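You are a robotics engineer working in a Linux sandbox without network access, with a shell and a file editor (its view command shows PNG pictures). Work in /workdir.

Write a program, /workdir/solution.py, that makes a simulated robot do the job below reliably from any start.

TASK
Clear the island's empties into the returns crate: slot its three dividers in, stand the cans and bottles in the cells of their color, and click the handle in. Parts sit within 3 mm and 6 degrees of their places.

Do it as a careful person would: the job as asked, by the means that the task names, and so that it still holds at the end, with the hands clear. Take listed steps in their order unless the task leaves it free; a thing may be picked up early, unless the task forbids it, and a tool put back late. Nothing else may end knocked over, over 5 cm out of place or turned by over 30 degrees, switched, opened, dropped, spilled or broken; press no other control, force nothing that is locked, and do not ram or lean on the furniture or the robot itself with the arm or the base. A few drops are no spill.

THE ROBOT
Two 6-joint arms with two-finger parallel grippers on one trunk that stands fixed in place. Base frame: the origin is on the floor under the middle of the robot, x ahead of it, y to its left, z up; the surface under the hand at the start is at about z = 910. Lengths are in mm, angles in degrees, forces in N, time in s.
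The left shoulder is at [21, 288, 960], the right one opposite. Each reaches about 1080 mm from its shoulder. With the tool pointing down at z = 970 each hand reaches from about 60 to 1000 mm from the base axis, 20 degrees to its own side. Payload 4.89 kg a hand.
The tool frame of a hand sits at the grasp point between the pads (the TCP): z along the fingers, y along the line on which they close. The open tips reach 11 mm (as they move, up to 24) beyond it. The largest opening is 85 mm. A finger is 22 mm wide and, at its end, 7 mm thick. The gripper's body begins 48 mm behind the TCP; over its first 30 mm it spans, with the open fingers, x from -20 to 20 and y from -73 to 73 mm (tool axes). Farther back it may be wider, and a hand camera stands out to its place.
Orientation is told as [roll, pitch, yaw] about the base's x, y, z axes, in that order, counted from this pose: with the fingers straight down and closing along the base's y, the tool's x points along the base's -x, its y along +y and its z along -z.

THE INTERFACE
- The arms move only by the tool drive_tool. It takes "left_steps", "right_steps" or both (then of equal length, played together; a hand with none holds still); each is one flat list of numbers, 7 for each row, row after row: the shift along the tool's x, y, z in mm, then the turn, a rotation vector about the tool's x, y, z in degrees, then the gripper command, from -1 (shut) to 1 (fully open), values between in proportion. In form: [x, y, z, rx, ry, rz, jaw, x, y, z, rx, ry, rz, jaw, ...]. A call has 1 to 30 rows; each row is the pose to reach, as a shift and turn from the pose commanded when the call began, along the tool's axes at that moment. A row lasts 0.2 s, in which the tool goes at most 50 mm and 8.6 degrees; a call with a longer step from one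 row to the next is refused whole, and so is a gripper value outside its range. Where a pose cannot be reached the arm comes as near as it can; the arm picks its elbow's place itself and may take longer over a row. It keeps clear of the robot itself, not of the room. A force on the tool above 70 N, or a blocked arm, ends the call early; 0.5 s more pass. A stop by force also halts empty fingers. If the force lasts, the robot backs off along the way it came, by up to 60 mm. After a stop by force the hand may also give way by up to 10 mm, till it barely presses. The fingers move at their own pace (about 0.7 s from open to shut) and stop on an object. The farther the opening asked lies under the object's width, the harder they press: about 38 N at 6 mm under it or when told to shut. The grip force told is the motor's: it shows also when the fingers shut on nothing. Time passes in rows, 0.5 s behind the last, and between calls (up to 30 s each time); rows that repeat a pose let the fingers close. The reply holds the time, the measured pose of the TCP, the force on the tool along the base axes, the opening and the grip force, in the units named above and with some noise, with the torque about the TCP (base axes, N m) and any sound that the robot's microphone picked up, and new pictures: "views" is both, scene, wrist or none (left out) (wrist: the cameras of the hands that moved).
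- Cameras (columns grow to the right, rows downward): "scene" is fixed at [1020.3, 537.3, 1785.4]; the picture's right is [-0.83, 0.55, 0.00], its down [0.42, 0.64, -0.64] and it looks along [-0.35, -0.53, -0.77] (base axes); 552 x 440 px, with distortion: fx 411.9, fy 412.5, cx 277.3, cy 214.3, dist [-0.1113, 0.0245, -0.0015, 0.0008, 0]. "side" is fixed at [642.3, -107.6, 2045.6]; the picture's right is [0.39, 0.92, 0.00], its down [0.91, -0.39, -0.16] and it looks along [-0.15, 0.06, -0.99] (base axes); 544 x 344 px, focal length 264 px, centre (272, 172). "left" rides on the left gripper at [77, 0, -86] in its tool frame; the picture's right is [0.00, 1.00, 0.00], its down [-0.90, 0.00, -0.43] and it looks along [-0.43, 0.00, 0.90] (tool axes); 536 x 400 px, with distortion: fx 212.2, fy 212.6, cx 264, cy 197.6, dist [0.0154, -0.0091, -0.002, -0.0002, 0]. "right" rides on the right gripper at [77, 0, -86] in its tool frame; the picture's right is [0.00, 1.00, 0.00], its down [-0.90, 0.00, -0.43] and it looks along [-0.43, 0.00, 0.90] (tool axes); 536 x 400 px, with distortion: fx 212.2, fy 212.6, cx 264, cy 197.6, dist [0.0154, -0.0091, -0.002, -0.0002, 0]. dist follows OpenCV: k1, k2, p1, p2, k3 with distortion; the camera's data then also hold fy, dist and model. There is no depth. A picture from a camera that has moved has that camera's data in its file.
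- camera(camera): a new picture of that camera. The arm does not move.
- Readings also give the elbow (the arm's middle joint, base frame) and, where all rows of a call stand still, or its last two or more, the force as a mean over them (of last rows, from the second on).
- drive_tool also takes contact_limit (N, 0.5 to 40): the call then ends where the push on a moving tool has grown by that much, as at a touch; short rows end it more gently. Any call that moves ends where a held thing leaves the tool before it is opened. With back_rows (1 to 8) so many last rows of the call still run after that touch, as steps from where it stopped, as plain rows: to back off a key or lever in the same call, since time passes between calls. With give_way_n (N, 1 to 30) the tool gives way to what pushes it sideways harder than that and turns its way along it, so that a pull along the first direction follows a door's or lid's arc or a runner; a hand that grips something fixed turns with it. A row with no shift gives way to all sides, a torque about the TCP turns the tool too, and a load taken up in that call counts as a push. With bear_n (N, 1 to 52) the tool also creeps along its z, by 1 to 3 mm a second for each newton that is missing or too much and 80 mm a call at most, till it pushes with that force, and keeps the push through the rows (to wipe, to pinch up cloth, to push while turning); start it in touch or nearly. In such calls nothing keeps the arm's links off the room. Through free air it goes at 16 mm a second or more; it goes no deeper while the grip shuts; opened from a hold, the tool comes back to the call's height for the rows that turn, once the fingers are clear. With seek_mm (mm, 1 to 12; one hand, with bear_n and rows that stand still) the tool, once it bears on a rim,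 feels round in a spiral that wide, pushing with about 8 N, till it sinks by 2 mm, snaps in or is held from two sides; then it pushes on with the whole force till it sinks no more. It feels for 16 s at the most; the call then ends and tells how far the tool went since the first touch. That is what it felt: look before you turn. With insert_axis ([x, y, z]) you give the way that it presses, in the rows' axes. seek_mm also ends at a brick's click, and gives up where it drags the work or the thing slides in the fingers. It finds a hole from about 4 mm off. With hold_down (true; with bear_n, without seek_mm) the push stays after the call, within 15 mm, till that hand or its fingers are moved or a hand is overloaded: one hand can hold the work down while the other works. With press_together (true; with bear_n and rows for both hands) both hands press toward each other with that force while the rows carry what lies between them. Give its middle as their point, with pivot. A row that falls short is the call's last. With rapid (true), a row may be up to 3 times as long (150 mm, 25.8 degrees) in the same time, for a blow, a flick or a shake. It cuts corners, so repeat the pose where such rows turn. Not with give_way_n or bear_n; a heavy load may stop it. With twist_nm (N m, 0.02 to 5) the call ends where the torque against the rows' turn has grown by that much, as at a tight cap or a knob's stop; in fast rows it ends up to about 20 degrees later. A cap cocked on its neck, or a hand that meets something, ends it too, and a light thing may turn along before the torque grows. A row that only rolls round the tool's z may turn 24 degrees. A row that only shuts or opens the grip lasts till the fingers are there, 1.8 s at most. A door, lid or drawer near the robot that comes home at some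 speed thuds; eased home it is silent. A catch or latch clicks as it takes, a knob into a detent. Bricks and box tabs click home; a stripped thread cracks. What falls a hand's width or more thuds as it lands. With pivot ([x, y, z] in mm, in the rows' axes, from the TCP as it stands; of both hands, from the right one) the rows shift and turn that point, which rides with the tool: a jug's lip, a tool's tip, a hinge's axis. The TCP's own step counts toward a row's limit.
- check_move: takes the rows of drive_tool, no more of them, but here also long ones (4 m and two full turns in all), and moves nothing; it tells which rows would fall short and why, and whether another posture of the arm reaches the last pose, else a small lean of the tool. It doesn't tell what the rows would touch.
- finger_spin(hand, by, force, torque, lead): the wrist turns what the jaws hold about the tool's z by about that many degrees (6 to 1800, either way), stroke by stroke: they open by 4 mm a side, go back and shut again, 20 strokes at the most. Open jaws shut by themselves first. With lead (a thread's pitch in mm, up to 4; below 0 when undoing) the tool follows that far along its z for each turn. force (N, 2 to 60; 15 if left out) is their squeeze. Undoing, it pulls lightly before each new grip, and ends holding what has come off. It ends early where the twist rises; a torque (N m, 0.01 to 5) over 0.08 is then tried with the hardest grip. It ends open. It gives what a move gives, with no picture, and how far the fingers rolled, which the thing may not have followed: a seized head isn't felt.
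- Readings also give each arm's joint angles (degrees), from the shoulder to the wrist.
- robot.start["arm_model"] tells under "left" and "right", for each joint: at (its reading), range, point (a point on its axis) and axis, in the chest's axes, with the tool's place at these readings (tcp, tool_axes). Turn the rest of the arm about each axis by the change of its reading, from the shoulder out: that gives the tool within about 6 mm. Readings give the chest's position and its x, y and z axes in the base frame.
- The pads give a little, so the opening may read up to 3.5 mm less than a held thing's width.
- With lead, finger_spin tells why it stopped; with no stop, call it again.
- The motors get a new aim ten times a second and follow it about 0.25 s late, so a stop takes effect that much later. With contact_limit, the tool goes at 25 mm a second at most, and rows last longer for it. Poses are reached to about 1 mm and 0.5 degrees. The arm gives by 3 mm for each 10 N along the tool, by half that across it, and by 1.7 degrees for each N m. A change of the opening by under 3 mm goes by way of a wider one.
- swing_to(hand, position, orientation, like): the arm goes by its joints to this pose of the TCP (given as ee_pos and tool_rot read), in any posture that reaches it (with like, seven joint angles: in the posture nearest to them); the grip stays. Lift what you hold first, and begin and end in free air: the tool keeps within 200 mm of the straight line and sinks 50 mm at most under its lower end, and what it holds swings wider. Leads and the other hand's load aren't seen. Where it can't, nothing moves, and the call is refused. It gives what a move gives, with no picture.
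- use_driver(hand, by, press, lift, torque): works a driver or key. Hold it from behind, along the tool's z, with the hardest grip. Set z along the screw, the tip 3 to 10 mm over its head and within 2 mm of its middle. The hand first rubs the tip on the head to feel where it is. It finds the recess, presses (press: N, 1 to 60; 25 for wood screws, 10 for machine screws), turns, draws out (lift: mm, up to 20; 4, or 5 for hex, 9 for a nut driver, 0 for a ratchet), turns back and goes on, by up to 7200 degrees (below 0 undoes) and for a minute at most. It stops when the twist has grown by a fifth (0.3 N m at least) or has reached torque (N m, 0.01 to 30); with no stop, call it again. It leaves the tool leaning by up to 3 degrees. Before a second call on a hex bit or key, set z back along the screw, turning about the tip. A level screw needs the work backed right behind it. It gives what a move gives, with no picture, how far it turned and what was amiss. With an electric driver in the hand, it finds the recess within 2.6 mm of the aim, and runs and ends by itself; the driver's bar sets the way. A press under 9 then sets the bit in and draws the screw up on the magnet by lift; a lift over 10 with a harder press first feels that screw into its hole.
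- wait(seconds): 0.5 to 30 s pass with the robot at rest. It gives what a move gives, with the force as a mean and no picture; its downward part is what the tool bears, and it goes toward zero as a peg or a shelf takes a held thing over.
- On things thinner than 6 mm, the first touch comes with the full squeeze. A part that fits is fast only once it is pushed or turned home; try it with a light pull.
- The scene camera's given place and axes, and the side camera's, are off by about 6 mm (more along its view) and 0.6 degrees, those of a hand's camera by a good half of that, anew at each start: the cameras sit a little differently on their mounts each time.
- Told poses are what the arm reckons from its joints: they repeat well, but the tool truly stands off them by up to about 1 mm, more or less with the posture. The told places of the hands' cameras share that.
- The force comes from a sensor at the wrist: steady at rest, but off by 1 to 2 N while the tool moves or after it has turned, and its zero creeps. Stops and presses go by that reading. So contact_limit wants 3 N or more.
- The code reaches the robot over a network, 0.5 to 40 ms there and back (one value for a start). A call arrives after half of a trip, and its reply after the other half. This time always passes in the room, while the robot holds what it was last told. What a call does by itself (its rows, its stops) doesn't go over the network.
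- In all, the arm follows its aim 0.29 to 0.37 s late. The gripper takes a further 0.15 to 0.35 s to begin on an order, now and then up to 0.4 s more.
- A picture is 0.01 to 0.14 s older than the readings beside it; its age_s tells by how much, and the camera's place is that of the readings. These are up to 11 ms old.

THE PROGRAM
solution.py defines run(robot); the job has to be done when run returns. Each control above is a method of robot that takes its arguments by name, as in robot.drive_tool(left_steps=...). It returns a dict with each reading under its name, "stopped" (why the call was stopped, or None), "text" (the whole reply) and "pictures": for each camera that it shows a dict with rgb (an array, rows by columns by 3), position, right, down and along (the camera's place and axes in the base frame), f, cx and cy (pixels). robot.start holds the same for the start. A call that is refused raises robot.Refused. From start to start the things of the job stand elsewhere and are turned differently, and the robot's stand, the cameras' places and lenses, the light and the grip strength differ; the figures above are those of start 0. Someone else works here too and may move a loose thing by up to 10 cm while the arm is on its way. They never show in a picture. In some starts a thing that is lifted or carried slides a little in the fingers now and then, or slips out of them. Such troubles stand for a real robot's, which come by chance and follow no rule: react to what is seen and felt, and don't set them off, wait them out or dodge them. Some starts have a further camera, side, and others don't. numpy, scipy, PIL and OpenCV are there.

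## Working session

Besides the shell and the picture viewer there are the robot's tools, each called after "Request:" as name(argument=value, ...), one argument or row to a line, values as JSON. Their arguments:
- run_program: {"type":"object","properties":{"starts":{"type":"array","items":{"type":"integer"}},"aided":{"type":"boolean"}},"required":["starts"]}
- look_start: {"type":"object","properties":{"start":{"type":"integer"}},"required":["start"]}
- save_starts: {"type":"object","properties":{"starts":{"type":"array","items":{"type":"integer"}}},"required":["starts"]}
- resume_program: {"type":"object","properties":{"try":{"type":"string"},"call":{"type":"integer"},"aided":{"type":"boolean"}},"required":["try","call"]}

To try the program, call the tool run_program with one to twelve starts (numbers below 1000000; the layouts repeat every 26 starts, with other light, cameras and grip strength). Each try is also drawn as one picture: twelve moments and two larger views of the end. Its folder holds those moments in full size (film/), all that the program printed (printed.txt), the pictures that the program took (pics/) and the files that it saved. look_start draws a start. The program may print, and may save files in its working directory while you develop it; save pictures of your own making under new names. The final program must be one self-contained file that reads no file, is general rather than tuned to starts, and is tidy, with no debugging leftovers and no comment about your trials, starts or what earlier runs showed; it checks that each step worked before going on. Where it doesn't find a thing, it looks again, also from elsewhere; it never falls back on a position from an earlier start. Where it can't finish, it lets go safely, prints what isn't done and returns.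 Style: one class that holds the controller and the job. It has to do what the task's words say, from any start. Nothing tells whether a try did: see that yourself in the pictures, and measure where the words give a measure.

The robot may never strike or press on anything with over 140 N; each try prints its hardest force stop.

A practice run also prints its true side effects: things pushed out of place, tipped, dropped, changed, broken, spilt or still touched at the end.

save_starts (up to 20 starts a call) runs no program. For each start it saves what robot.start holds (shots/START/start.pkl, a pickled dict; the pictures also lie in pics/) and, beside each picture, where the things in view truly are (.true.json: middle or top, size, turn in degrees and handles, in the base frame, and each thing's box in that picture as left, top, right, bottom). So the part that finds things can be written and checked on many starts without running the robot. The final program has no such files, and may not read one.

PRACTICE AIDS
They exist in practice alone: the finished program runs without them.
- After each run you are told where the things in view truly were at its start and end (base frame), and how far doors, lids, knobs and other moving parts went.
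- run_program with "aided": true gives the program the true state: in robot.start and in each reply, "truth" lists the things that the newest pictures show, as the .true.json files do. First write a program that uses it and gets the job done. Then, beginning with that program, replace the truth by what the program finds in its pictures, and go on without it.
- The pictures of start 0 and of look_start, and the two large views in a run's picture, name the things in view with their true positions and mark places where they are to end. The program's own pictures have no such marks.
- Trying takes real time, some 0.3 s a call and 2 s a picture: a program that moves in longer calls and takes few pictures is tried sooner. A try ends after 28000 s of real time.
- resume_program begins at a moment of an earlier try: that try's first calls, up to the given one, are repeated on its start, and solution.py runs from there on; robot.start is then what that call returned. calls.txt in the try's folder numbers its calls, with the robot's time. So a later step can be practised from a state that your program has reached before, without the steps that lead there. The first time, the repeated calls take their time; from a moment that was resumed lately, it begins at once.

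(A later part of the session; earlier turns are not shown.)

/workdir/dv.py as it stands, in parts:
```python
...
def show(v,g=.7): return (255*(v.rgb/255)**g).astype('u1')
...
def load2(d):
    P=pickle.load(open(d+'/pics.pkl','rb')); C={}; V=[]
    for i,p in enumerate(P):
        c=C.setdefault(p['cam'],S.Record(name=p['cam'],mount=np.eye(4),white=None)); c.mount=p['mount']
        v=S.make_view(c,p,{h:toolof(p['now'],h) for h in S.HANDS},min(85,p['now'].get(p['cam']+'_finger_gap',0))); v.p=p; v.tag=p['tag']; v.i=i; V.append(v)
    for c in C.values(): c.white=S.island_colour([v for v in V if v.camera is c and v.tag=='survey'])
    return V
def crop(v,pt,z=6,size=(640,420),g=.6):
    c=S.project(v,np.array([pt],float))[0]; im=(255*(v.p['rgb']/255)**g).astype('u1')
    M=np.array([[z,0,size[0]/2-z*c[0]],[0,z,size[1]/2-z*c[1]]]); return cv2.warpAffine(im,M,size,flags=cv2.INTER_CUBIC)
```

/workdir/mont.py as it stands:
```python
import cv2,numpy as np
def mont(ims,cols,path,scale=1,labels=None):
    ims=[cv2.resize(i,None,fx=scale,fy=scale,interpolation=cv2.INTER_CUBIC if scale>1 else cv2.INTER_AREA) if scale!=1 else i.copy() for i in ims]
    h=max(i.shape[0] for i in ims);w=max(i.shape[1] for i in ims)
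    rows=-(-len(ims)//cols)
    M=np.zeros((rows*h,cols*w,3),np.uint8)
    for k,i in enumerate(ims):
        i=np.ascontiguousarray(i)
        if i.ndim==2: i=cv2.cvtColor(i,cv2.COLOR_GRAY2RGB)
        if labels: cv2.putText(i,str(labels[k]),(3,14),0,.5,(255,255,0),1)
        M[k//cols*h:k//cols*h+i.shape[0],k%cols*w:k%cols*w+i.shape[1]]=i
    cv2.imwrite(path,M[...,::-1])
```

Request:
run_program(
  starts=[1,2,3,10,13,15,19,20,22,42,48,68],
  aided=true,
)

```text
start 1: the program ran to its end; ended at 17 s after 10 calls; force stops 0; side effects: none; picture: runs/011_start1/film.png
truly, at the start (base frame, mm): returns crate middle [625.0, 184.0, 1018.0], turned 93.0 degrees; long divider middle [629.0, -133.0, 949.0], turned 79.0 degrees; short divider middle [697.0, -146.0, 949.0], turned 79.0 degrees; short divider middle [663.0, -139.0, 949.0], turned 79.0 degrees; soda can middle [832.0, -135.0, 971.0], turned -70.0 degrees; soda can middle [827.0, 311.0, 971.0], turned -96.0 degrees; soda can middle [402.0, -5.0, 971.0], turned 123.0 degrees; soda can middle [619.0, 408.0, 971.0], turned -122.0 degrees; empty water bottle middle [290.0, 27.0, 1010.0], turned -97.0 degrees; empty water bottle middle [511.0, -49.0, 1010.0], turned -2.0 degrees; handle bar middle [781.0, 110.0, 919.0], turned 99.0 degrees; bottle cap middle [511.0, -49.0, 1108.0], turned -2.0 degrees; bottle cap middle [290.0, 27.0, 1108.0], turned -97.0 degrees; apple middle [461.0, 191.0, 944.0], turned 120.0 degrees; chip bag middle [455.0, 375.0, 945.0]; slotted block middle [674.0, -142.0, 922.0], turned 79.0 degrees
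truly, at the end (base frame, mm): returns crate middle [625.0, 184.0, 1018.0], turned 93.0 degrees; long divider middle [629.0, -133.0, 949.0], turned 79.0 degrees; short divider middle [697.0, -146.0, 949.0], turned 79.0 degrees; short divider middle [663.0, -139.0, 949.0], turned 79.0 degrees; soda can middle [832.0, -135.0, 971.0], turned -70.0 degrees; soda can middle [827.0, 311.0, 971.0], turned -96.0 degrees; soda can middle [402.0, -5.0, 971.0], turned 123.0 degrees; soda can middle [619.0, 408.0, 971.0], turned -122.0 degrees; empty water bottle middle [290.0, 27.0, 1010.0], turned -97.0 degrees; empty water bottle middle [511.0, -49.0, 1010.0], turned -2.0 degrees; handle bar middle [781.0, 110.0, 919.0], turned 99.0 degrees; bottle cap middle [290.0, 27.0, 1108.0], turned -97.0 degrees; bottle cap middle [511.0, -49.0, 1108.0], turned -2.0 degrees

start 2: the program ran to its end; ended at 17 s after 10 calls; force stops 0; side effects: none; picture: runs/011_start2/film.png
truly, at the start (base frame, mm): returns crate middle [633.0, 205.0, 1018.0], turned 94.0 degrees; long divider middle [592.0, -175.0, 949.0], turned 102.0 degrees; short divider middle [660.0, -161.0, 949.0], turned 102.0 degrees; short divider middle [626.0, -168.0, 949.0], turned 102.0 degrees; soda can middle [813.0, 160.0, 971.0], turned -148.0 degrees; soda can middle [925.0, 192.0, 971.0], turned -90.0 degrees; soda can middle [550.0, 17.0, 971.0], turned -12.0 degrees; soda can middle [700.0, 545.0, 971.0], turned -53.0 degrees; empty water bottle middle [259.0, 132.0, 1010.0], turned 131.0 degrees; empty water bottle middle [386.0, -51.0, 1010.0], turned 121.0 degrees; handle bar middle [822.0, -69.0, 919.0], turned 57.0 degrees; bottle cap middle [386.0, -51.0, 1108.0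], turned 121.0 degrees; bottle cap middle [259.0, 132.0, 1108.0], turned 131.0 degrees; apple middle [461.0, 191.0, 944.0], turned 120.0 degrees; chip bag middle [455.0, 375.0, 945.0]; slotted block middle [637.0, -166.0, 922.0], turned 102.0 degrees
truly, at the end (base frame, mm): returns crate middle [633.0, 205.0, 1018.0], turned 94.0 degrees; long divider middle [592.0, -175.0, 949.0], turned 102.0 degrees; short divider middle [660.0, -161.0, 949.0], turned 102.0 degrees; short divider middle [626.0, -168.0, 949.0], turned 102.0 degrees; soda can middle [813.0, 160.0, 971.0], turned -148.0 degrees; soda can middle [925.0, 192.0, 971.0], turned -90.0 degrees; soda can middle [550.0, 17.0, 971.0], turned -12.0 degrees; soda can middle [700.0, 545.0, 971.0], turned -53.0 degrees; empty water bottle middle [259.0, 132.0, 1010.0], turned 131.0 degrees; empty water bottle middle [386.0, -51.0, 1010.0], turned 121.0 degrees; handle bar middle [822.0, -69.0, 919.0], turned 57.0 degrees; bottle cap middle [259.0, 132.0, 1108.0], turned 131.0 degrees; bottle cap middle [386.0, -51.0, 1108.0], turned 121.0 degrees

start 3: the program ran to its end; ended at 759 s after 245 calls; force stops 0; side effects: none; picture: runs/011_start3/film.png
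truly, at the start (base frame, mm): returns crate middle [740.0, 170.0, 1018.0], turned 90.0 degrees; long divider middle [694.0, -140.0, 949.0], turned 69.0 degrees; short divider middle [759.0, -166.0, 949.0], turned 69.0 degrees; short divider middle [726.0, -153.0, 949.0], turned 69.0 degrees; soda can middle [819.0, 493.0, 971.0], turned 136.0 degrees; soda can middle [947.0, 100.0, 971.0], turned -166.0 degrees; soda can middle [406.0, 94.0, 971.0], turned 57.0 degrees; soda can middle [933.0, 254.0, 971.0], turned 16.0 degrees; empty water bottle middle [539.0, 40.0, 1010.0], turned 118.0 degrees; empty water bottle middle [522.0, -154.0, 1010.0], turned -37.0 degrees; handle bar middle [789.0, -177.0, 927.0], turned 69.0 degrees; bottle cap middle [522.0, -154.0, 1108.0], turned -37.0 degrees; bottle cap middle [539.0, 40.0, 1108.0], turned 118.0 degrees; chip bag middle [555.0, 375.0, 945.0]; apple middle [561.0, 191.0, 944.0], turned 120.0 degrees; slotted block middle [737.0, -157.0, 922.0], turned 69.0 degrees
truly, at the end (base frame, mm): returns crate middle [738.0, 169.0, 1018.0], turned 90.0 degrees; long divider middle [739.0, 169.0, 950.0], turned -90.0 degrees; short divider middle [739.0, 129.0, 950.0], turned 0.0 degrees; short divider middle [739.0, 208.0, 950.0], turned 0.0 degrees; soda can middle [699.0, 88.0, 980.0], turned 31.0 degrees; soda can middle [777.0, 89.0, 980.0], turned 134.0 degrees; soda can middle [778.0, 169.0, 980.0], turned -168.0 degrees; soda can middle [698.0, 167.0, 980.0], turned 61.0 degrees; empty water bottle middle [698.0, 247.0, 1019.0], turned -17.0 degrees; empty water bottle middle [778.0, 248.0, 1019.0], turned 23.0 degrees; handle bar middle [738.0, 169.0, 1116.0], turned 90.0 degrees
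truly, parts that move: tongs arm turns from 0 (shut) to 8 (open) degrees: -0 at the start, -0 to -0 on the way, -0 at the end

start 10: the program ran to its end; ended at 18 s after 10 calls; force stops 0; side effects: none; picture: runs/011_start10/film.png
truly, at the start (base frame, mm): returns crate middle [769.0, 212.0, 1018.0], turned 170.0 degrees; long divider middle [596.0, -100.0, 949.0], turned 76.0 degrees; short divider middle [665.0, -116.0, 949.0], turned 76.0 degrees; short divider middle [630.0, -108.0, 949.0], turned 76.0 degrees; soda can middle [920.0, -72.0, 971.0], turned -67.0 degrees; soda can middle [770.0, 399.0, 971.0], turned -140.0 degrees; soda can middle [448.0, -127.0, 971.0], turned -126.0 degrees; soda can middle [468.0, 549.0, 971.0], turned -4.0 degrees; empty water bottle middle [303.0, 131.0, 1010.0], turned -95.0 degrees; empty water bottle middle [562.0, 118.0, 1010.0], turned -179.0 degrees; handle bar middle [696.0, -124.0, 927.0], turned 76.0 degrees; bottle cap middle [562.0, 118.0, 1108.0], turned -179.0 degrees; bottle cap middle [303.0, 131.0, 1108.0], turned -95.0 degrees; apple middle [461.0, 191.0, 944.0], turned 120.0 degrees; chip bag middle [455.0, 375.0, 945.0]; slotted block middle [642.0, -111.0, 922.0], turned 76.0 degrees
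truly, at the end (base frame, mm): returns crate middle [769.0, 212.0, 1018.0], turned 170.0 degrees; long divider middle [596.0, -100.0, 949.0], turned 76.0 degrees; short divider middle [665.0, -116.0, 949.0], turned 76.0 degrees; short divider middle [630.0, -108.0, 949.0], turned 76.0 degrees; soda can middle [920.0, -72.0, 971.0], turned -67.0 degrees; soda can middle [770.0, 399.0, 971.0], turned -140.0 degrees; soda can middle [448.0, -127.0, 971.0], turned -126.0 degrees; soda can middle [468.0, 549.0, 971.0], turned -4.0 degrees; empty water bottle middle [303.0, 131.0, 1010.0], turned -95.0 degrees; empty water bottle middle [562.0, 118.0, 1010.0], turned -179.0 degrees; handle bar middle [696.0, -124.0, 927.0], turned 76.0 degrees; bottle cap middle [303.0, 131.0, 1108.0], turned -95.0 degrees; bottle cap middle [562.0, 118.0, 1108.0], turned -179.0 degrees

start 13: the program ran to its end; ended at 17 s after 10 calls; force stops 0; side effects: none; picture: runs/011_start13/film.png
truly, at the start (base frame, mm): returns crate middle [630.0, 236.0, 1018.0], turned 96.0 degrees; long divider middle [568.0, -70.0, 949.0], turned 85.0 degrees; short divider middle [638.0, -77.0, 949.0], turned 85.0 degrees; short divider middle [603.0, -73.0, 949.0], turned 85.0 degrees; soda can middle [854.0, 274.0, 971.0], turned 74.0 degrees; soda can middle [906.0, 415.0, 971.0], turned -4.0 degrees; soda can middle [265.0, 275.0, 971.0], turned 17.0 degrees; soda can middle [678.0, 496.0, 971.0], turned -66.0 degrees; empty water bottle middle [316.0, 153.0, 1010.0], turned 153.0 degrees; empty water bottle middle [462.0, -66.0, 1010.0], turned -14.0 degrees; handle bar middle [811.0, -60.0, 919.0], turned -100.0 degrees; bottle cap middle [462.0, -66.0,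 1108.0], turned -14.0 degrees; bottle cap middle [316.0, 153.0, 1108.0], turned 153.0 degrees; apple middle [461.0, 241.0, 944.0], turned 120.0 degrees; chip bag middle [455.0, 425.0, 945.0]; slotted block middle [614.0, -75.0, 922.0], turned 85.0 degrees
truly, at the end (base frame, mm): returns crate middle [630.0, 236.0, 1018.0], turned 96.0 degrees; long divider middle [568.0, -70.0, 949.0], turned 85.0 degrees; short divider middle [638.0, -77.0, 949.0], turned 85.0 degrees; short divider middle [603.0, -73.0, 949.0], turned 85.0 degrees; soda can middle [854.0, 274.0, 971.0], turned 74.0 degrees; soda can middle [906.0, 415.0, 971.0], turned -4.0 degrees; soda can middle [265.0, 275.0, 971.0], turned 17.0 degrees; soda can middle [678.0, 496.0, 971.0], turned -66.0 degrees; empty water bottle middle [316.0, 153.0, 1010.0], turned 153.0 degrees; empty water bottle middle [462.0, -66.0, 1010.0], turned -14.0 degrees; handle bar middle [811.0, -60.0, 919.0], turned -100.0 degrees; bottle cap middle [316.0, 153.0, 1108.0], turned 153.0 degrees; bottle cap middle [462.0, -66.0, 1108.0], turned -14.0 degrees

start 15: the program ran to its end; ended at 18 s after 10 calls; force stops 0; side effects: none; picture: runs/011_start15/film.png
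truly, at the start (base frame, mm): returns crate middle [639.0, 211.0, 1018.0], turned 85.0 degrees; long divider middle [581.0, -64.0, 949.0], turned 118.0 degrees; short divider middle [642.0, -31.0, 949.0], turned 118.0 degrees; short divider middle [612.0, -47.0, 949.0], turned 118.0 degrees; soda can middle [841.0, 279.0, 971.0], turned -46.0 degrees; soda can middle [658.0, 494.0, 971.0], turned -95.0 degrees; soda can middle [455.0, 117.0, 971.0], turned 163.0 degrees; soda can middle [633.0, 639.0, 971.0], turned -180.0 degrees; empty water bottle middle [243.0, 243.0, 1010.0], turned 7.0 degrees; empty water bottle middle [823.0, 108.0, 1010.0], turned 81.0 degrees; handle bar middle [924.0, -2.0, 919.0], turned -94.0 degrees; chip bag middle [455.0, 425.0, 945.0]; apple middle [461.0, 241.0, 944.0], turned 120.0 degrees; bottle cap middle [823.0, 108.0, 1108.0], turned 81.0 degrees; slotted block middle [622.0, -42.0, 922.0], turned 118.0 degrees; bottle cap middle [243.0, 243.0, 1108.0], turned 7.0 degrees
truly, at the end (base frame, mm): returns crate middle [639.0, 211.0, 1018.0], turned 85.0 degrees; long divider middle [581.0, -64.0, 949.0], turned 118.0 degrees; short divider middle [642.0, -31.0, 949.0], turned 118.0 degrees; short divider middle [612.0, -47.0, 949.0], turned 118.0 degrees; soda can middle [841.0, 279.0, 971.0], turned -46.0 degrees; soda can middle [658.0, 494.0, 971.0], turned -95.0 degrees; soda can middle [455.0, 117.0, 971.0], turned 163.0 degrees; soda can middle [633.0, 639.0, 971.0], turned -180.0 degrees; empty water bottle middle [243.0, 243.0, 1010.0], turned 7.0 degrees; empty water bottle middle [823.0, 108.0, 1010.0], turned 81.0 degrees; handle bar middle [924.0, -2.0, 919.0], turned -94.0 degrees; bottle cap middle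 [243.0, 243.0, 1108.0], turned 7.0 degrees

start 19: the program ran to its end; ended at 247 s after 78 calls; force stops 0; side effects: none; picture: runs/011_start19/film.png
truly, at the start (base frame, mm): returns crate middle [1061.0, 258.0, 1018.0], turned 137.0 degrees; long divider middle [782.0, -89.0, 949.0], turned 73.0 degrees; short divider middle [849.0, -110.0, 949.0], turned 73.0 degrees; short divider middle [816.0, -100.0, 949.0], turned 73.0 degrees; soda can middle [759.0, 404.0, 971.0], turned 83.0 degrees; soda can middle [733.0, 283.0, 971.0], turned -73.0 degrees; soda can middle [592.0, 79.0, 971.0], turned 58.0 degrees; soda can middle [851.0, 513.0, 971.0], turned 128.0 degrees; empty water bottle middle [742.0, 88.0, 1010.0], turned 149.0 degrees; empty water bottle middle [399.0, 127.0, 1010.0], turned -8.0 degrees; handle bar middle [880.0, -119.0, 927.0], turned 73.0 degrees; bottle cap middle [399.0, 127.0, 1108.0], turned -8.0 degrees; apple middle [611.0, 242.0, 944.0], turned 120.0 degrees; chip bag middle [605.0, 425.0, 945.0]; bottle cap middle [742.0, 88.0, 1108.0], turned 149.0 degrees
truly, at the end (base frame, mm): returns crate middle [1061.0, 258.0, 1018.0], turned 137.0 degrees; long divider middle [782.0, -89.0, 949.0], turned 73.0 degrees; short divider middle [849.0, -110.0, 949.0], turned 73.0 degrees; short divider middle [816.0, -100.0, 949.0], turned 73.0 degrees; soda can middle [759.0, 404.0, 971.0], turned 83.0 degrees; soda can middle [631.0, -90.0, 971.0], turned 167.0 degrees; soda can middle [592.0, 79.0, 971.0], turned 58.0 degrees; soda can middle [851.0, 513.0, 971.0], turned 128.0 degrees; empty water bottle middle [479.0, -29.0, 1010.0], turned 58.0 degrees; empty water bottle middle [399.0, 127.0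, 1010.0], turned -8.0 degrees; handle bar middle [880.0, -119.0, 927.0], turned 73.0 degrees; bottle cap middle [399.0, 127.0, 1108.0], turned -8.0 degrees; bottle cap middle [479.0, -29.0, 1108.0], turned 58.0 degrees

start 20: the program ran to its end; ended at 1178 s after 469 calls; force stops 0; side effects: none; picture: runs/011_start20/film.png
truly, at the start (base frame, mm): returns crate middle [727.0, 99.0, 1018.0], turned 95.0 degrees; long divider middle [732.0, -209.0, 949.0], turned 87.0 degrees; short divider middle [802.0, -212.0, 949.0], turned 87.0 degrees; short divider middle [767.0, -210.0, 949.0], turned 87.0 degrees; soda can middle [982.0, -160.0, 971.0], turned 128.0 degrees; soda can middle [972.0, 384.0, 971.0], turned -60.0 degrees; soda can middle [568.0, -37.0, 971.0], turned 179.0 degrees; soda can middle [851.0, 328.0, 971.0], turned 127.0 degrees; empty water bottle middle [436.0, 207.0, 1010.0], turned -90.0 degrees; empty water bottle middle [639.0, -128.0, 1010.0], turned 118.0 degrees; handle bar middle [834.0, -213.0, 927.0], turned 87.0 degrees; bottle cap middle [436.0, 207.0, 1108.0], turned -90.0 degrees; bottle cap middle [639.0, -128.0, 1108.0], turned 118.0 degrees; apple middle [561.0, 141.0, 944.0], turned 120.0 degrees; chip bag middle [555.0, 325.0, 945.0]; slotted block middle [778.0, -211.0, 922.0], turned 87.0 degrees
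truly, at the end (base frame, mm): returns crate middle [726.0, 99.0, 1018.0], turned 95.0 degrees; long divider middle [726.0, 100.0, 950.0], turned 95.0 degrees; short divider middle [723.0, 139.0, 950.0], turned 5.0 degrees; short divider middle [729.0, 61.0, 950.0], turned 5.0 degrees; soda can middle [694.0, 14.0, 980.0], turned 60.0 degrees; soda can middle [772.0, 24.0, 980.0], turned -175.0 degrees; soda can middle [687.0, 96.0, 980.0], turned -162.0 degrees; soda can middle [765.0, 103.0, 980.0], turned -169.0 degrees; empty water bottle middle [680.0, 174.0, 1019.0], turned 5.0 degrees; empty water bottle middle [760.0, 181.0, 1019.0], turned 138.0 degrees; handle bar middle [726.0, 99.0, 1116.0], turned 95.0 degrees
truly, parts that move: tongs arm turns from 0 (shut) to 8 (open) degrees: -0 at the start, -0 to -0 on the way, -0 at the end

start 22: the program ran to its end; ended at 1120 s after 465 calls; force stops 0; side effects: none; picture: runs/011_start22/film.png
truly, at the start (base frame, mm): returns crate middle [783.0, 52.0, 1018.0], turned 6.0 degrees; long divider middle [789.0, -245.0, 949.0], turned 84.0 degrees; short divider middle [858.0, -252.0, 949.0], turned 84.0 degrees; short divider middle [824.0, -249.0, 949.0], turned 84.0 degrees; soda can middle [992.0, -156.0, 971.0], turned 21.0 degrees; soda can middle [723.0, 262.0, 971.0], turned -122.0 degrees; soda can middle [681.0, -298.0, 971.0], turned -157.0 degrees; soda can middle [701.0, 431.0, 971.0], turned 51.0 degrees; empty water bottle middle [379.0, -188.0, 1010.0], turned 134.0 degrees; empty water bottle middle [622.0, -175.0, 1010.0], turned -42.0 degrees; handle bar middle [890.0, -256.0, 927.0], turned 84.0 degrees; bottle cap middle [379.0, -188.0, 1108.0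], turned 134.0 degrees; bottle cap middle [622.0, -175.0, 1108.0], turned -42.0 degrees; apple middle [561.0, 42.0, 944.0], turned 120.0 degrees; chip bag middle [555.0, 225.0, 945.0]; slotted block middle [835.0, -250.0, 922.0], turned 84.0 degrees
truly, at the end (base frame, mm): returns crate middle [782.0, 51.0, 1018.0], turned 6.0 degrees; long divider middle [782.0, 51.0, 950.0], turned 6.0 degrees; short divider middle [743.0, 47.0, 950.0], turned 96.0 degrees; short divider middle [820.0, 55.0, 950.0], turned 96.0 degrees; soda can middle [696.0, 83.0, 980.0], turned 88.0 degrees; soda can middle [707.0, 3.0, 980.0], turned 109.0 degrees; soda can middle [778.0, 90.0, 980.0], turned -151.0 degrees; soda can middle [785.0, 11.0, 980.0], turned 33.0 degrees; empty water bottle middle [863.0, 18.0, 1019.0], turned 6.0 degrees; empty water bottle middle [853.0, 99.0, 1019.0], turned 26.0 degrees; handle bar middle [810.0, -274.0, 940.0], turned 124.0 degrees
truly, parts that move: cutlery drawer slides from 0 (shut) to 400 (open) mm: 0 at the start, 0 to 0 on the way, 0 at the end; tongs arm turns from 0 (shut) to 8 (open) degrees: -0 at the start, -0 to -0 on the way, -0 at the end

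start 42: the program ran to its end; ended at 506 s after 189 calls; force stops 0; side effects: none; picture: runs/011_start42/film.png
truly, at the start (base frame, mm): returns crate middle [721.0, 63.0, 1018.0], turned 83.0 degrees; long divider middle [696.0, -201.0, 949.0], turned 81.0 degrees; short divider middle [765.0, -212.0, 949.0], turned 81.0 degrees; short divider middle [730.0, -206.0, 949.0], turned 81.0 degrees; soda can middle [888.0, 268.0, 971.0], turned 67.0 degrees; soda can middle [763.0, 409.0, 971.0], turned -33.0 degrees; soda can middle [445.0, -127.0, 971.0], turned -116.0 degrees; soda can middle [688.0, 526.0, 971.0], turned 178.0 degrees; empty water bottle middle [310.0, 103.0, 1010.0], turned -124.0 degrees; empty water bottle middle [539.0, -30.0, 1010.0], turned -172.0 degrees; handle bar middle [936.0, -102.0, 919.0], turned -63.0 degrees; bottle cap middle [310.0, 103.0, 1108.0], turned -124.0 degrees; bottle cap middle [539.0, -30.0, 1108.0], turned -172.0 degrees; chip bag middle [505.0, 275.0, 945.0]; apple middle [511.0, 91.0, 944.0], turned 120.0 degrees
truly, at the end (base frame, mm): returns crate middle [718.0, 65.0, 1018.0], turned 83.0 degrees; long divider middle [719.0, 66.0, 950.0], turned 83.0 degrees; short divider middle [714.0, 27.0, 950.0], turned 173.0 degrees; short divider middle [723.0, 104.0, 950.0], turned -7.0 degrees; soda can middle [888.0, 269.0, 971.0], turned 67.0 degrees; soda can middle [749.0, -17.0, 980.0], turned -114.0 degrees; soda can middle [758.0, 61.0, 980.0], turned 102.0 degrees; soda can middle [680.0, 72.0, 980.0], turned 52.0 degrees; empty water bottle middle [310.0, 103.0, 1010.0], turned -124.0 degrees; empty water bottle middle [539.0, -30.0, 1010.0], turned -172.0 degrees;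 handle bar middle [936.0, -102.0, 919.0], turned -63.0 degrees; bottle cap middle [310.0, 103.0, 1108.0], turned -124.0 degrees; bottle cap middle [539.0, -30.0, 1108.0], turned -172.0 degrees
truly, parts that move: tongs arm turns from 0 (shut) to 8 (open) degrees: -0 at the start, -0 to -0 on the way, -0 at the end; tongs arm turns from 0 (shut) to 8 (open) degrees: -0 at the start, -0 to -0 on the way, -0 at the end; tongs arm turns from 0 (shut) to 8 (open) degrees: -0 at the start, -0 to -0 on the way, -0 at the end

start 48: the program ran to its end; ended at 1091 s after 457 calls; force stops 0; side effects: none; picture: runs/011_start48/film.png
truly, at the start (base frame, mm): returns crate middle [783.0, 52.0, 1018.0], turned 6.0 degrees; long divider middle [789.0, -245.0, 949.0], turned 84.0 degrees; short divider middle [858.0, -252.0, 949.0], turned 84.0 degrees; short divider middle [824.0, -249.0, 949.0], turned 84.0 degrees; soda can middle [992.0, -156.0, 971.0], turned 21.0 degrees; soda can middle [723.0, 262.0, 971.0], turned -122.0 degrees; soda can middle [681.0, -298.0, 971.0], turned -157.0 degrees; soda can middle [701.0, 431.0, 971.0], turned 51.0 degrees; empty water bottle middle [379.0, -188.0, 1010.0], turned 134.0 degrees; empty water bottle middle [622.0, -175.0, 1010.0], turned -42.0 degrees; handle bar middle [890.0, -256.0, 927.0], turned 84.0 degrees; bottle cap middle [379.0, -188.0, 1108.0], turned 134.0 degrees; bottle cap middle [622.0, -175.0, 1108.0], turned -42.0 degrees; apple middle [561.0, 42.0, 944.0], turned 120.0 degrees; chip bag middle [555.0, 225.0, 945.0]
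truly, at the end (base frame, mm): returns crate middle [784.0, 50.0, 1018.0], turned 6.0 degrees; long divider middle [784.0, 49.0, 950.0], turned 6.0 degrees; short divider middle [744.0, 45.0, 950.0], turned 96.0 degrees; short divider middle [822.0, 54.0, 950.0], turned 96.0 degrees; soda can middle [699.0, 80.0, 980.0], turned 42.0 degrees; soda can middle [707.0, 3.0, 980.0], turned 124.0 degrees; soda can middle [780.0, 89.0, 980.0], turned -151.0 degrees; soda can middle [788.0, 12.0, 980.0], turned 126.0 degrees; empty water bottle middle [868.0, 13.0, 1019.0], turned 3.0 degrees; empty water bottle middle [860.0, 97.0, 1019.0], turned 24.0 degrees; handle bar middle [784.0, 50.0, 1116.0], turned 6.0 degrees
truly, parts that move: tongs arm turns from 0 (shut) to 8 (open) degrees: -0 at the start, -0 to -0 on the way, -0 at the end

start 68: the program ran to its end; ended at 271 s after 99 calls; force stops 0; side effects: none; picture: runs/011_start68/film.png
truly, at the start (base frame, mm): returns crate middle [721.0, 63.0, 1018.0], turned 83.0 degrees; long divider middle [696.0, -201.0, 949.0], turned 81.0 degrees; short divider middle [765.0, -211.0, 949.0], turned 81.0 degrees; short divider middle [731.0, -206.0, 949.0], turned 81.0 degrees; soda can middle [888.0, 268.0, 971.0], turned 67.0 degrees; soda can middle [763.0, 410.0, 971.0], turned -33.0 degrees; soda can middle [445.0, -127.0, 971.0], turned -116.0 degrees; soda can middle [688.0, 527.0, 971.0], turned 178.0 degrees; empty water bottle middle [310.0, 104.0, 1010.0], turned -124.0 degrees; empty water bottle middle [539.0, -29.0, 1010.0], turned -172.0 degrees; handle bar middle [936.0, -102.0, 919.0], turned -63.0 degrees; bottle cap middle [539.0, -29.0, 1108.0], turned -172.0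 degrees; bottle cap middle [310.0, 104.0, 1108.0], turned -124.0 degrees; chip bag middle [505.0, 275.0, 945.0]; apple middle [511.0, 92.0, 944.0], turned 120.0 degrees
truly, at the end (base frame, mm): returns crate middle [722.0, 64.0, 1018.0], turned 82.0 degrees; long divider middle [722.0, 64.0, 950.0], turned 82.0 degrees; short divider middle [816.0, -222.0, 923.0], turned 81.0 degrees; short divider middle [730.0, -206.0, 949.0], turned 81.0 degrees; soda can middle [888.0, 268.0, 971.0], turned 67.0 degrees; soda can middle [763.0, 410.0, 971.0], turned -33.0 degrees; soda can middle [445.0, -127.0, 971.0], turned -116.0 degrees; soda can middle [688.0, 527.0, 971.0], turned 178.0 degrees; empty water bottle middle [310.0, 104.0, 1010.0], turned -124.0 degrees; empty water bottle middle [539.0, -29.0, 1010.0], turned -172.0 degrees; handle bar middle [936.0, -102.0, 919.0], turned -63.0 degrees; bottle cap middle [310.0, 104.0, 1108.0], turned -124.0 degrees; bottle cap middle [539.0, -29.0, 1108.0], turned -172.0 degrees
truly, parts that move: tongs arm turns from 0 (shut) to 8 (open) degrees: -0 at the start, -0 to -0 on the way, -0 at the end; tongs arm turns from 0 (shut) to 8 (open) degrees: -0 at the start, -0 to -0 on the way, -0 at the end
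```

```bash
cd /workdir; cat > ev.sh <<'EOF'
for d in runs/$1_start${3:-*}; do echo "== $d"; grep -a 'EVENT\|!!!!\|Looking\|Error\|Stopped\|Not done\|packed\|False\|DONE None' $d/printed.txt | grep -av 'click EVENT None snap' | cut -c1-190 | head -${2:-6}; done
EOF
sh ev.sh 011 14; cat o0.txt | grep -v packed | wc -l
```

```text
== runs/011_start1
t13    l survey EVENT stopped in row 10 (left hand): the arm was blocked; the commanded pose is now the measured None LEANT  err [ -23.3 -117.4   -3. ] at [ 656.7  442.6 1327. ] F [0.3, -0.2
Stopped: the left hand didn't arrive: stopped in row 10 (left hand): the arm was blocked; the commanded pose is now the measured one.
t17    l survey EVENT None None LEANT  err [ 0.9  0.6 -0.1] at [ 310.9  300.6 1379.9] F [0.1, 0.1, 0.2] gap 85.3 0.0
Not done: long divider, short divider, green can, red can, bottle, handle.
== runs/011_start10
t14    l survey EVENT stopped in row 11 (left hand): the arm was blocked (upper arm on something outside); the c None LEANT  err [ -24.  -115.5   -2.7] at [ 656.   444.5 1327.3] F [0.7, 0.0,
Stopped: the left hand didn't arrive: stopped in row 11 (left hand): the arm was blocked (upper arm on something outside); the commanded pose is now the measured one.
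t18    l survey EVENT None None LEANT  err [ 0.9  0.1 -1. ] at [ 310.9  300.1 1379. ] F [-0.4, 0.5, 0.5] gap 85.2 0.1
Not done: long divider, short divider, green can, red can, bottle, handle.
== runs/011_start13
t14    l survey EVENT stopped in row 11 (left hand): the arm was blocked; the commanded pose is now the measured None LEANT  err [ -24.2 -114.4   -2.9] at [ 655.8  445.6 1327.1] F [-0.3, 0.6
Stopped: the left hand didn't arrive: stopped in row 11 (left hand): the arm was blocked; the commanded pose is now the measured one.
t17    l survey EVENT None None LEANT  err [ 0.8  0.3 -0.3] at [ 310.8  300.3 1379.7] F [-0.2, 0.5, 0.0] gap 85.3 0.1
Not done: long divider, short divider, green can, red can, bottle, handle.
== runs/011_start15
t15    l survey EVENT stopped in row 11 (left hand): the arm was blocked (upper arm on something outside); the c None LEANT  err [ -23.8 -113.6   -2.8] at [ 656.2  446.4 1327.2] F [-0.2, -0.
Stopped: the left hand didn't arrive: stopped in row 11 (left hand): the arm was blocked (upper arm on something outside); the commanded pose is now the measured one.
t18    l survey EVENT None None LEANT  err [ 0.5  0.3 -0.2] at [ 310.5  300.3 1379.8] F [0.1, 0.0, 0.0] gap 85.2 0.1
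Not done: long divider, short divider, green can, red can, bottle, handle.
== runs/011_start19
Stopped: the crate is out of reach.
Not done: long divider, short divider, green can, red can, bottle, handle.
== runs/011_start2
t14    l survey EVENT stopped in row 11 (left hand): the arm was blocked; the commanded pose is now the measured None LEANT  err [ -24.3 -115.1   -2.8] at [ 655.7  444.9 1327.2] F [-0.4, 1.1
Stopped: the left hand didn't arrive: stopped in row 11 (left hand): the arm was blocked; the commanded pose is now the measured one.
t17    l survey EVENT None None LEANT  err [0.3 0.7 0.3] at [ 310.3  300.7 1380.3] F [-0.3, 1.5, 1.0] gap 85.1 0.0
Not done: long divider, short divider, green can, red can, bottle, handle.
== runs/011_start20
t255    hover 4.8 27.6 0.46 #25 slid 0.0 short off [-0.   0.3 -0.5] 0.2 tilt 8 !!!!
t303    hover 4.8 27.0 0.22 #28 slid 0.0 short off [-1.5 -0.  -0. ] -0.0 tilt 8 !!!!
t534    DONE None mis 2.6 red off [-1.7 -0.4  0. ] 0.0 tilt 0
t576    DONE None mis 4.6 red off [ 0.3 -0.2  0. ] -0.0 tilt 0
t610    DONE None mis 5.9 red off [0.4 0.  0. ] -0.0 tilt 0
t718    DONE None mis 2.5 bottle off [0.9 0.4 0. ] 0.0 tilt 0
t751    DONE None mis 5.4 bottle off [0.5 0.  0. ] 0.0 tilt 0
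t801    DONE None mis 4.8 bottle off [0.7 0.7 0. ] 0.0 tilt 0
t835    DONE None mis 4.8 bottle off [ 0.4 -0.2  0. ] 0.0 tilt 0
t866    DONE None mis 5.4 bottle off [-0.1  0.4  0. ] 0.0 tilt 0
t940    DONE None mis 2.5 bottle off [-0.2  0.9  0. ] 0.0 tilt 0
t971    DONE None mis 3.1 bottle off [0. 1. 0.] 0.0 tilt 0
t1004    DONE None mis 6.1 bottle off [0.3 0.5 0. ] -0.0 tilt 0
t1036    DONE None mis 5.2 bottle off [-0.4  0.1  0. ] -0.0 tilt 0
== runs/011_start22
t166    hover 4.8 28.5 0.46 #20 slid 0.0 long off [ 2.4  0.  -6. ] 0.5 tilt 1 !!!!
t177    r hover EVENT touch None   err [ 0.1 -0.2  5.7] at [782.   52.2 981.1] F [0.0, -0.9, 1.5] gap 4.8 27.8
t219    hover 4.8 29.1 0.67 #24 slid 0.0 short off [ 0.4 -0.1  0.8] 0.4 tilt 8 !!!!
t262    hover 4.8 27.9 0.56 #28 slid 0.0 short off [ 1.6  1.  -0.9] 0.2 tilt 8 !!!!
t606    l hover EVENT touch None   err [-0.3 -0.1  5.5] at [ 698.    80.7 1026.4] F [-0.1, -0.5, 0.1] gap 63.7 6.7
t610    DONE None mis 3.1 red off [-0.5 -0.1  0. ] 0.0 tilt 0
t642    DONE None mis 4.7 red off [-0.7 -0.4  0. ] 0.0 tilt 0
t676    DONE None mis 4.9 red off [-0.7 -0.7  0. ] 0.0 tilt 0
t762    DONE None mis 4.3 bottle off [-0.2  0.1  0. ] -0.0 tilt 0
t794    DONE None mis 4.4 bottle off [-0.8  0.4  0. ] 0.0 tilt 0
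t825    DONE None mis 4.6 bottle off [-0.5 -0.3  0. ] 0.0 tilt 0
t857    DONE None mis 4.9 bottle off [-0.5  0.3  0. ] -0.0 tilt 0
t888    DONE None mis 5.5 bottle off [-1. -0.  0.] -0.0 tilt 0
t954    r hover EVENT stopped in row 17 (right hand): the held thing left the tool; the commanded pose is now th None   err [  35.  -332.  -116.9] at [ 807.2 -281.9 1055.4] F [-2.4, -2.1, 0.
== runs/011_start3
t234    hover 4.9 32.2 0.41 #24 slid 0.0 short off [-0.  -0.2 -0. ] -0.0 tilt 8 !!!!
t301    hover 4.9 31.9 0.49 #28 slid 0.0 short off [-1.  -0.2 -1. ] 0.0 tilt 8 !!!!
t694    inspect True 0.64 #54 moved 0.9 handle off [2.  2.7 0. ] 0.4 tilt 0 !!!!
The crate is packed.
== runs/011_start42
t221    hover 4.8 26.4 0.25 #25 slid 0.0 short off [ 1.5 -0.2 -0.5] 0.4 tilt 7 !!!!
t269    hover 4.8 26.7 0.20 #28 slid 0.0 short off [-1.3 -0.2 -0.5] -0.2 tilt 8 !!!!
t474    crate False 0.24 #44 moved 0.0 crate off [-0.8 -0.7  0. ] -0.5 tilt 0
Looking again: the crate isn't where it was.
Stopped: the left hand has no free way.
Not done: red can, bottle, handle.
== runs/011_start48
t220    hover 4.8 22.9 0.62 #24 slid 0.0 short off [-0.2 -0.2  0.6] 0.3 tilt 8 !!!!
t263    hover 4.8 22.2 0.50 #28 slid 0.0 short off [-0.  -0.3  0.3] -0.1 tilt 8 !!!!
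t510    r hover EVENT touch None   err [-1.2 -0.1  6.2] at [ 861.5   12.4 1128.9] F [0.6, 0.4, 1.2] gap 30.0 24.4
t514    DONE None mis 6.1 bottle off [-0.5  0.8  0. ] -0.0 tilt 0
t545    DONE None mis 4.5 bottle off [0.1 1.6 0. ] -0.0 tilt 0
t576    DONE None mis 5.5 bottle off [-0.1  1.   0. ] -0.0 tilt 0
t608    DONE None mis 5.1 bottle off [-0.3  0.7  0. ] 0.0 tilt 0
t628    hover 30.0 24.8 0.49 #60 slid 10.8 bottle off [-8.4 -0.1  0.4] 0.0 tilt 0 !!!!
t632    hover 30.0 24.8 0.49 #61 slid 0.0 bottle off [-8.  -0.2  0.3] 0.0 tilt 3 !!!!
t637    r hover EVENT touch None   err [-0.4  0.3 42.2] at [ 863.     6.6 1172.1] F [-0.4, -0.3, 2.4] gap 30.0 24.4
t641    hover 30.0 24.2 0.47 #62 slid 0.0 bottle off [-7.2 -0.2 -0.2] -0.0 tilt 4 !!!!
t645    r hover EVENT touch None   err [-0.3 -0.6 56.8] at [ 862.    11.3 1186.7] F [0.4, -0.1, 1.9] gap 30.0 25.2
t649    hover 30.0 24.5 0.47 #63 slid 0.0 bottle off [-7.3 -0.3 -0.3] 0.0 tilt 3 !!!!
t653    r hover EVENT touch None   err [-0.7 -0.6 58.9] at [ 861.1   16.9 1188.8] F [-1.3, -0.1, 1.9] gap 30.0 24.4
== runs/011_start68
t226    hover 4.9 29.5 0.43 #25 slid 0.0 short off [  0.5   0.2 -17.3] -0.4 tilt 8 !!!!
t234    r hover EVENT touch None   err [-4.2  0.9  3.9] at [ 678.4  109.6 1014.4] F [0.5, 0.4, 0.1] gap 4.9 28.6
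t235    r hover EVENT touch None   err [-4.8  0.8 38.1] at [ 678.8  109.4 1013.6] F [-0.3, 0.9, -0.9] gap 4.9 30.0
Looking again: the short divider doesn't go in.
t251    r hover EVENT touch None   err [-0.4 -0.2 34.2] at [ 770.2 -169.8 1008.7] F [-0.5, 0.1, 0.9] gap 4.9 29.0
Stopped: the left hand has no free way.
Not done: short divider, green can, red can, bottle, handle.
23
```

```bash
cd /workdir && grep -a -A12 'held thing left' runs/011_start22/printed.txt | cut -c1-200; grep -a -B6 'held thing left' runs/011_start22/printed.txt | cut -c1-200 | head -6; cat > m9.py <<'EOF'
from dv import *
A=load2('runs/011_start22'); B=load2('runs/011_start68'); C=load2('runs/011_start42'); D=load2('runs/011_start48')
def last(V,c): return [v for v in V if v.camera.name==c][-1]
a=[v for v in A if v.tag=='again' and v.camera.name=='right']
print([t for t in a[1].p['truth'] if t['name'] in('handle bar','slotted block')])
print([t for t in B[-1].p['truth'] if t['name'] in('short divider','slotted block')])
def full(v): return cv2.resize(show(v,.6),(563,420))[:, :]
I=[crop(a[1],(810,-274,940),4,(563,420)),crop(last(B,'scene'),(800,-222,930),4,(563,420)),full(C[44]),full(D[60]),full(B[25]),full(A[24])]
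mont(I,2,'v/a.png')
EOF
python3 m9.py; grep -v packed o0.txt | cut -c1-250
```

```text
t954    r hover EVENT stopped in row 17 (right hand): the held thing left the tool; the commanded pose is now th None   err [  35.  -332.  -116.9] at [ 807.2 -281.9 1055.4] F [-2.4, -2.1, 0.8] gap 0.0
Looking again: the right hand didn't arrive: stopped in row 17 (right hand): the held thing left the tool; the commanded pose is now the measured one.
t991    crate True 0.60 #94 moved 1.8 crate off [ 0.9 -1.5  0. ] -0.0 tilt 0
t991 stock [('island', 265, -550), ('crate', 781, 52), ('block', 833, -248), ('long', 781, 52), ('short', 820, 57), ('short', 742, 48), ('red', 706, 5), ('red', 698, 83), ('green', 777, 92), ('green',
t1035    crate True 0.60 #104 moved 0.5 crate off [ 1.  -1.1  0. ] -0.1 tilt 0
t1035 stock [('island', 265, -550), ('crate', 781, 52), ('block', 833, -248), ('long', 781, 52), ('short', 820, 56), ('short', 742, 48), ('red', 706, 4), ('red', 698, 83), ('green', 777, 91), ('green'
t1077    crate True 0.60 #114 moved 0.6 crate off [ 0.8 -1.6  0. ] -0.1 tilt 0
t1077 stock [('island', 265, -550), ('crate', 781, 53), ('block', 833, -249), ('long', 781, 53), ('short', 820, 57), ('short', 742, 48), ('red', 707, 5), ('red', 698, 83), ('green', 777, 92), ('green'
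t1120    crate True 0.60 #124 moved 0.6 crate off [ 1.  -1.1  0. ] -0.1 tilt 0
t1120 stock [('island', 265, -550), ('crate', 781, 52), ('block', 834, -248), ('long', 781, 52), ('short', 820, 56), ('short', 742, 48), ('red', 706, 4), ('red', 698, 83), ('green', 777, 91), ('green'
Stopped: a handle isn't to be found or to be reached.
Not done: handle.
END t 1120.2 cpu 197 

t919    crate True 0.46 #89 moved 0.2 crate off [-0.1 -0.1  0. ] -0.1 tilt 0
t919    DONE 1 mis 2.9 bottle off [-0.6 -0.3  0. ] 0.0 tilt 0
t933    inspect True 0.67 #90 moved 1.6 handle off [-1.3  0.1  0. ] 0.4 tilt 0
t933 TAKE handle right tilt -30 x 10 cant 0 cost 15 seat 0 cpu 149
t941    near True 0.63 #91 moved 0.4 handle off [-1.  -0.1  0. ] 0.3 tilt 0
t948    grip 12.0 30.9 True
[{'name': 'handle bar', 'centre': [810.0, -274.0, 940.0], 'size': [264.0, 22.0, 18.0], 'yaw': 124.0, 'tilt': 12, 'foot_top_z': [910.0, 971.0]}]
[{'name': 'short divider', 'centre': [816.0, -222.0, 923.0], 'size': [151.0, 5.0, 62.0], 'yaw': 81.0, 'tilt': 110, 'foot_top_z': [910.0, 936.0]}, {'name': 'short divider', 'centre': [730.0, -206.0, 949.0], 'size': [151.0, 5.0, 62.0], 'yaw': 81.0, 'tilt': 0, 'foot_top_z': [918.0, 980.0]}]
0 lon:r-10(14) sho:r+0(16) sho:r-10(10) gre:l+0(2) gre:l+0(3) red:l+30(15) red:r-60(39)->[510. -90.] red:l+30(29) bot:l-15(2) bot:l-15(2) han:r-30(14) sim 422s cpu 81s
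1 lon:r-10(13) sho:l+0(18) sho:r+0(10) gre:l+0(4) gre:l-15(8) red:l+30(15) red:r+30(29) bot:l+0(1) bot:l+0(1) han:r-30(13) sim 408s cpu 63s
2 lon:l+0(13) sho:l+0(17) sho:r-10(9) gre:l+0(2) gre:l-30(12) red:l+15(17) red:l+30(30) bot:l+0(1) bot:l+0(1) han:r-30(13) sim 372s cpu 56s
3 lon:l-10(14) sho:l+10(24) sho:r-10(12) gre:l+0(2) gre:l-15(4) red:l+15(15) red:l+30(36) bot:l-15(2) bot:l+0(1) han:r-40(17) sim 395s cpu 101s
4 lon:r-10(14) sho:r-10(18) sho:r+0(10) gre:l+0(2) gre:l+0(7) red:l+30(15) red:r+30(31) bot:l+0(1) bot:l+0(1) han:r-30(14) sim 385s cpu 176s
5 lon:r-10(12) sho:r+0(17) sho:r+0(10) gre:l+0(3) gre:l-15(5) red:l+30(15) red:l+30(29) bot:l+0(1) bot:l+0(1) han:r-40(24) sim 387s cpu 120s
6 lon:l-10(13) sho:r-10(17) sho:r-10(9) gre:l+0(4) gre:l+0(4) red:l+15(15) red:l+30(35) bot:l-15(2) bot:l-15(2) han:r-40(15) sim 398s cpu 79s
7 lon:r-10(14) sho:l-10(21) sho:r-10(11) gre:l+0(2) gre:l+15(4) red:l+15(16) red:r-45(39)->[ 480. -270.] red:l+15(29) bot:l-15(2) bot:l+0(1) han:r-30(14) sim 433s cpu 127s
8 lon:r-10(13) sho:r-10(17) sho:r-10(9) gre:l-15(3) gre:l+0(2) red:l+15(16) red:l+15(35) bot:l-15(2) bot:l-30(4) han:r-40c-12(99)->[ 630. -270.] han:l-20(13) sim 424s cpu 93s
9 lon:r-10(14) sho:r-10(21) sho:r-10(10) gre:l-15(5) gre:l-15(6) red:l-30(27) red:l+30(29) bot:l-30(8) bot:l-15(3) han:r-30(13) sim 403s cpu 146s
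Stopped: a green can isn't to be found or to be reached.
Not done: green can, handle.
10 lon:l-10(12) sho:l+0(17) sho:l+0(10) gre:l+0(2) red:l+15(16) red:r-45(10) bot:l+0(1) bot:l+0(1) RECOVER RECOVER RECOVER sim 324s cpu 50s
11 lon:r-10(12) sho:r+0(16) sho:r+0(10) gre:l-15(3) gre:l-15(3) red:l+15(16) red:r+30(29) bot:l-15(2) bot:r-15(2) han:r-30(14) sim 419s cpu 84s
12 lon:r-10(13) sho:r-10(19) sho:r-10(10) gre:l+0(2) gre:r-15(7) red:l+30(15) red:l+30(32) bot:l+0(1) bot:l+0(1) han:r-30(14) sim 402s cpu 81s
13 lon:l-10(14) sho:l+0(17) sho:r-10(9) gre:l+0(2) gre:l-30(7) red:l+15(15) red:l+30(29) bot:l+0(1) bot:l+0(1) han:r-30(14) sim 403s cpu 55s
14 lon:l-10(13) sho:l+0(18) sho:r-10(12) gre:l+0(2) gre:l+0(2) red:l+15(16) red:r+60(63)->[450.  60.] red:l+30(29) bot:l-15(2) bot:l-30(4) han:r-40(18) sim 457s cpu 95s
15 lon:l-10(12) sho:l+0(18) sho:r-10(9) gre:l+0(3) red:l-30(27) bot:l+0(1) gre:l-60(37) red:l+15(29) bot:l-15(2) han:r-40(21) sim 423s cpu 80s
16 lon:r-10(13) sho:r+0(17) sho:r+0(10) gre:l+0(3) gre:l-15(4) red:l+15(15) red:l+30(29) bot:l-15(2) bot:l+0(1) han:r+0c-12(73)->[ 780. -390.] han:r-20(14) sim 415s cpu 82s
17 lon:r-10(13) sho:l+0(17) sho:r+0(12) gre:l+0(3) gre:l-15(3) red:l+15(15) red:r+15(29) bot:l+0(1) bot:l+0(1) han:r-20(14) sim 407s cpu 128s
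18 lon:r-10(12) sho:r+0(17) sho:r+0(10) gre:r+0(2) gre:l+0(2) red:l+15(15) red:l+30(29) bot:l-15(2) bot:l+0(1) han:r-20(12) sim 378s cpu 108s
19 bot:l-15(1)->[630. -90.] red:l+0(1)->[480. -30.] cra:l-30(46)->[-254.  -25.] bot:r+0(38)->[ 420. -180.] lon:l-20(28) sho:r-30(43) sho:r-10(15) gre:l-15(3) gre:l+0(3) red:l+15(16) red:l+15(30) bot:l-15(2) bot:l-15(2) han:r-40(35)->[ 630. -120.] han
20 lon:r-10(13) sho:r-10(17) sho:r+0(12) gre:l+0(2) gre:l+0(3) red:l+30(17) red:r+30(30) bot:l-15(2) bot:l-15(2) han:r-30(15) sim 397s cpu 107s
21 lon:l-10(13) sho:r+0(17) sho:r-10(9) gre:l+0(2) gre:l-15(3) red:l+30(15) red:l+30(32) bot:l+0(1) bot:l-15(2) han:r-20(13) sim 396s cpu 67s
```

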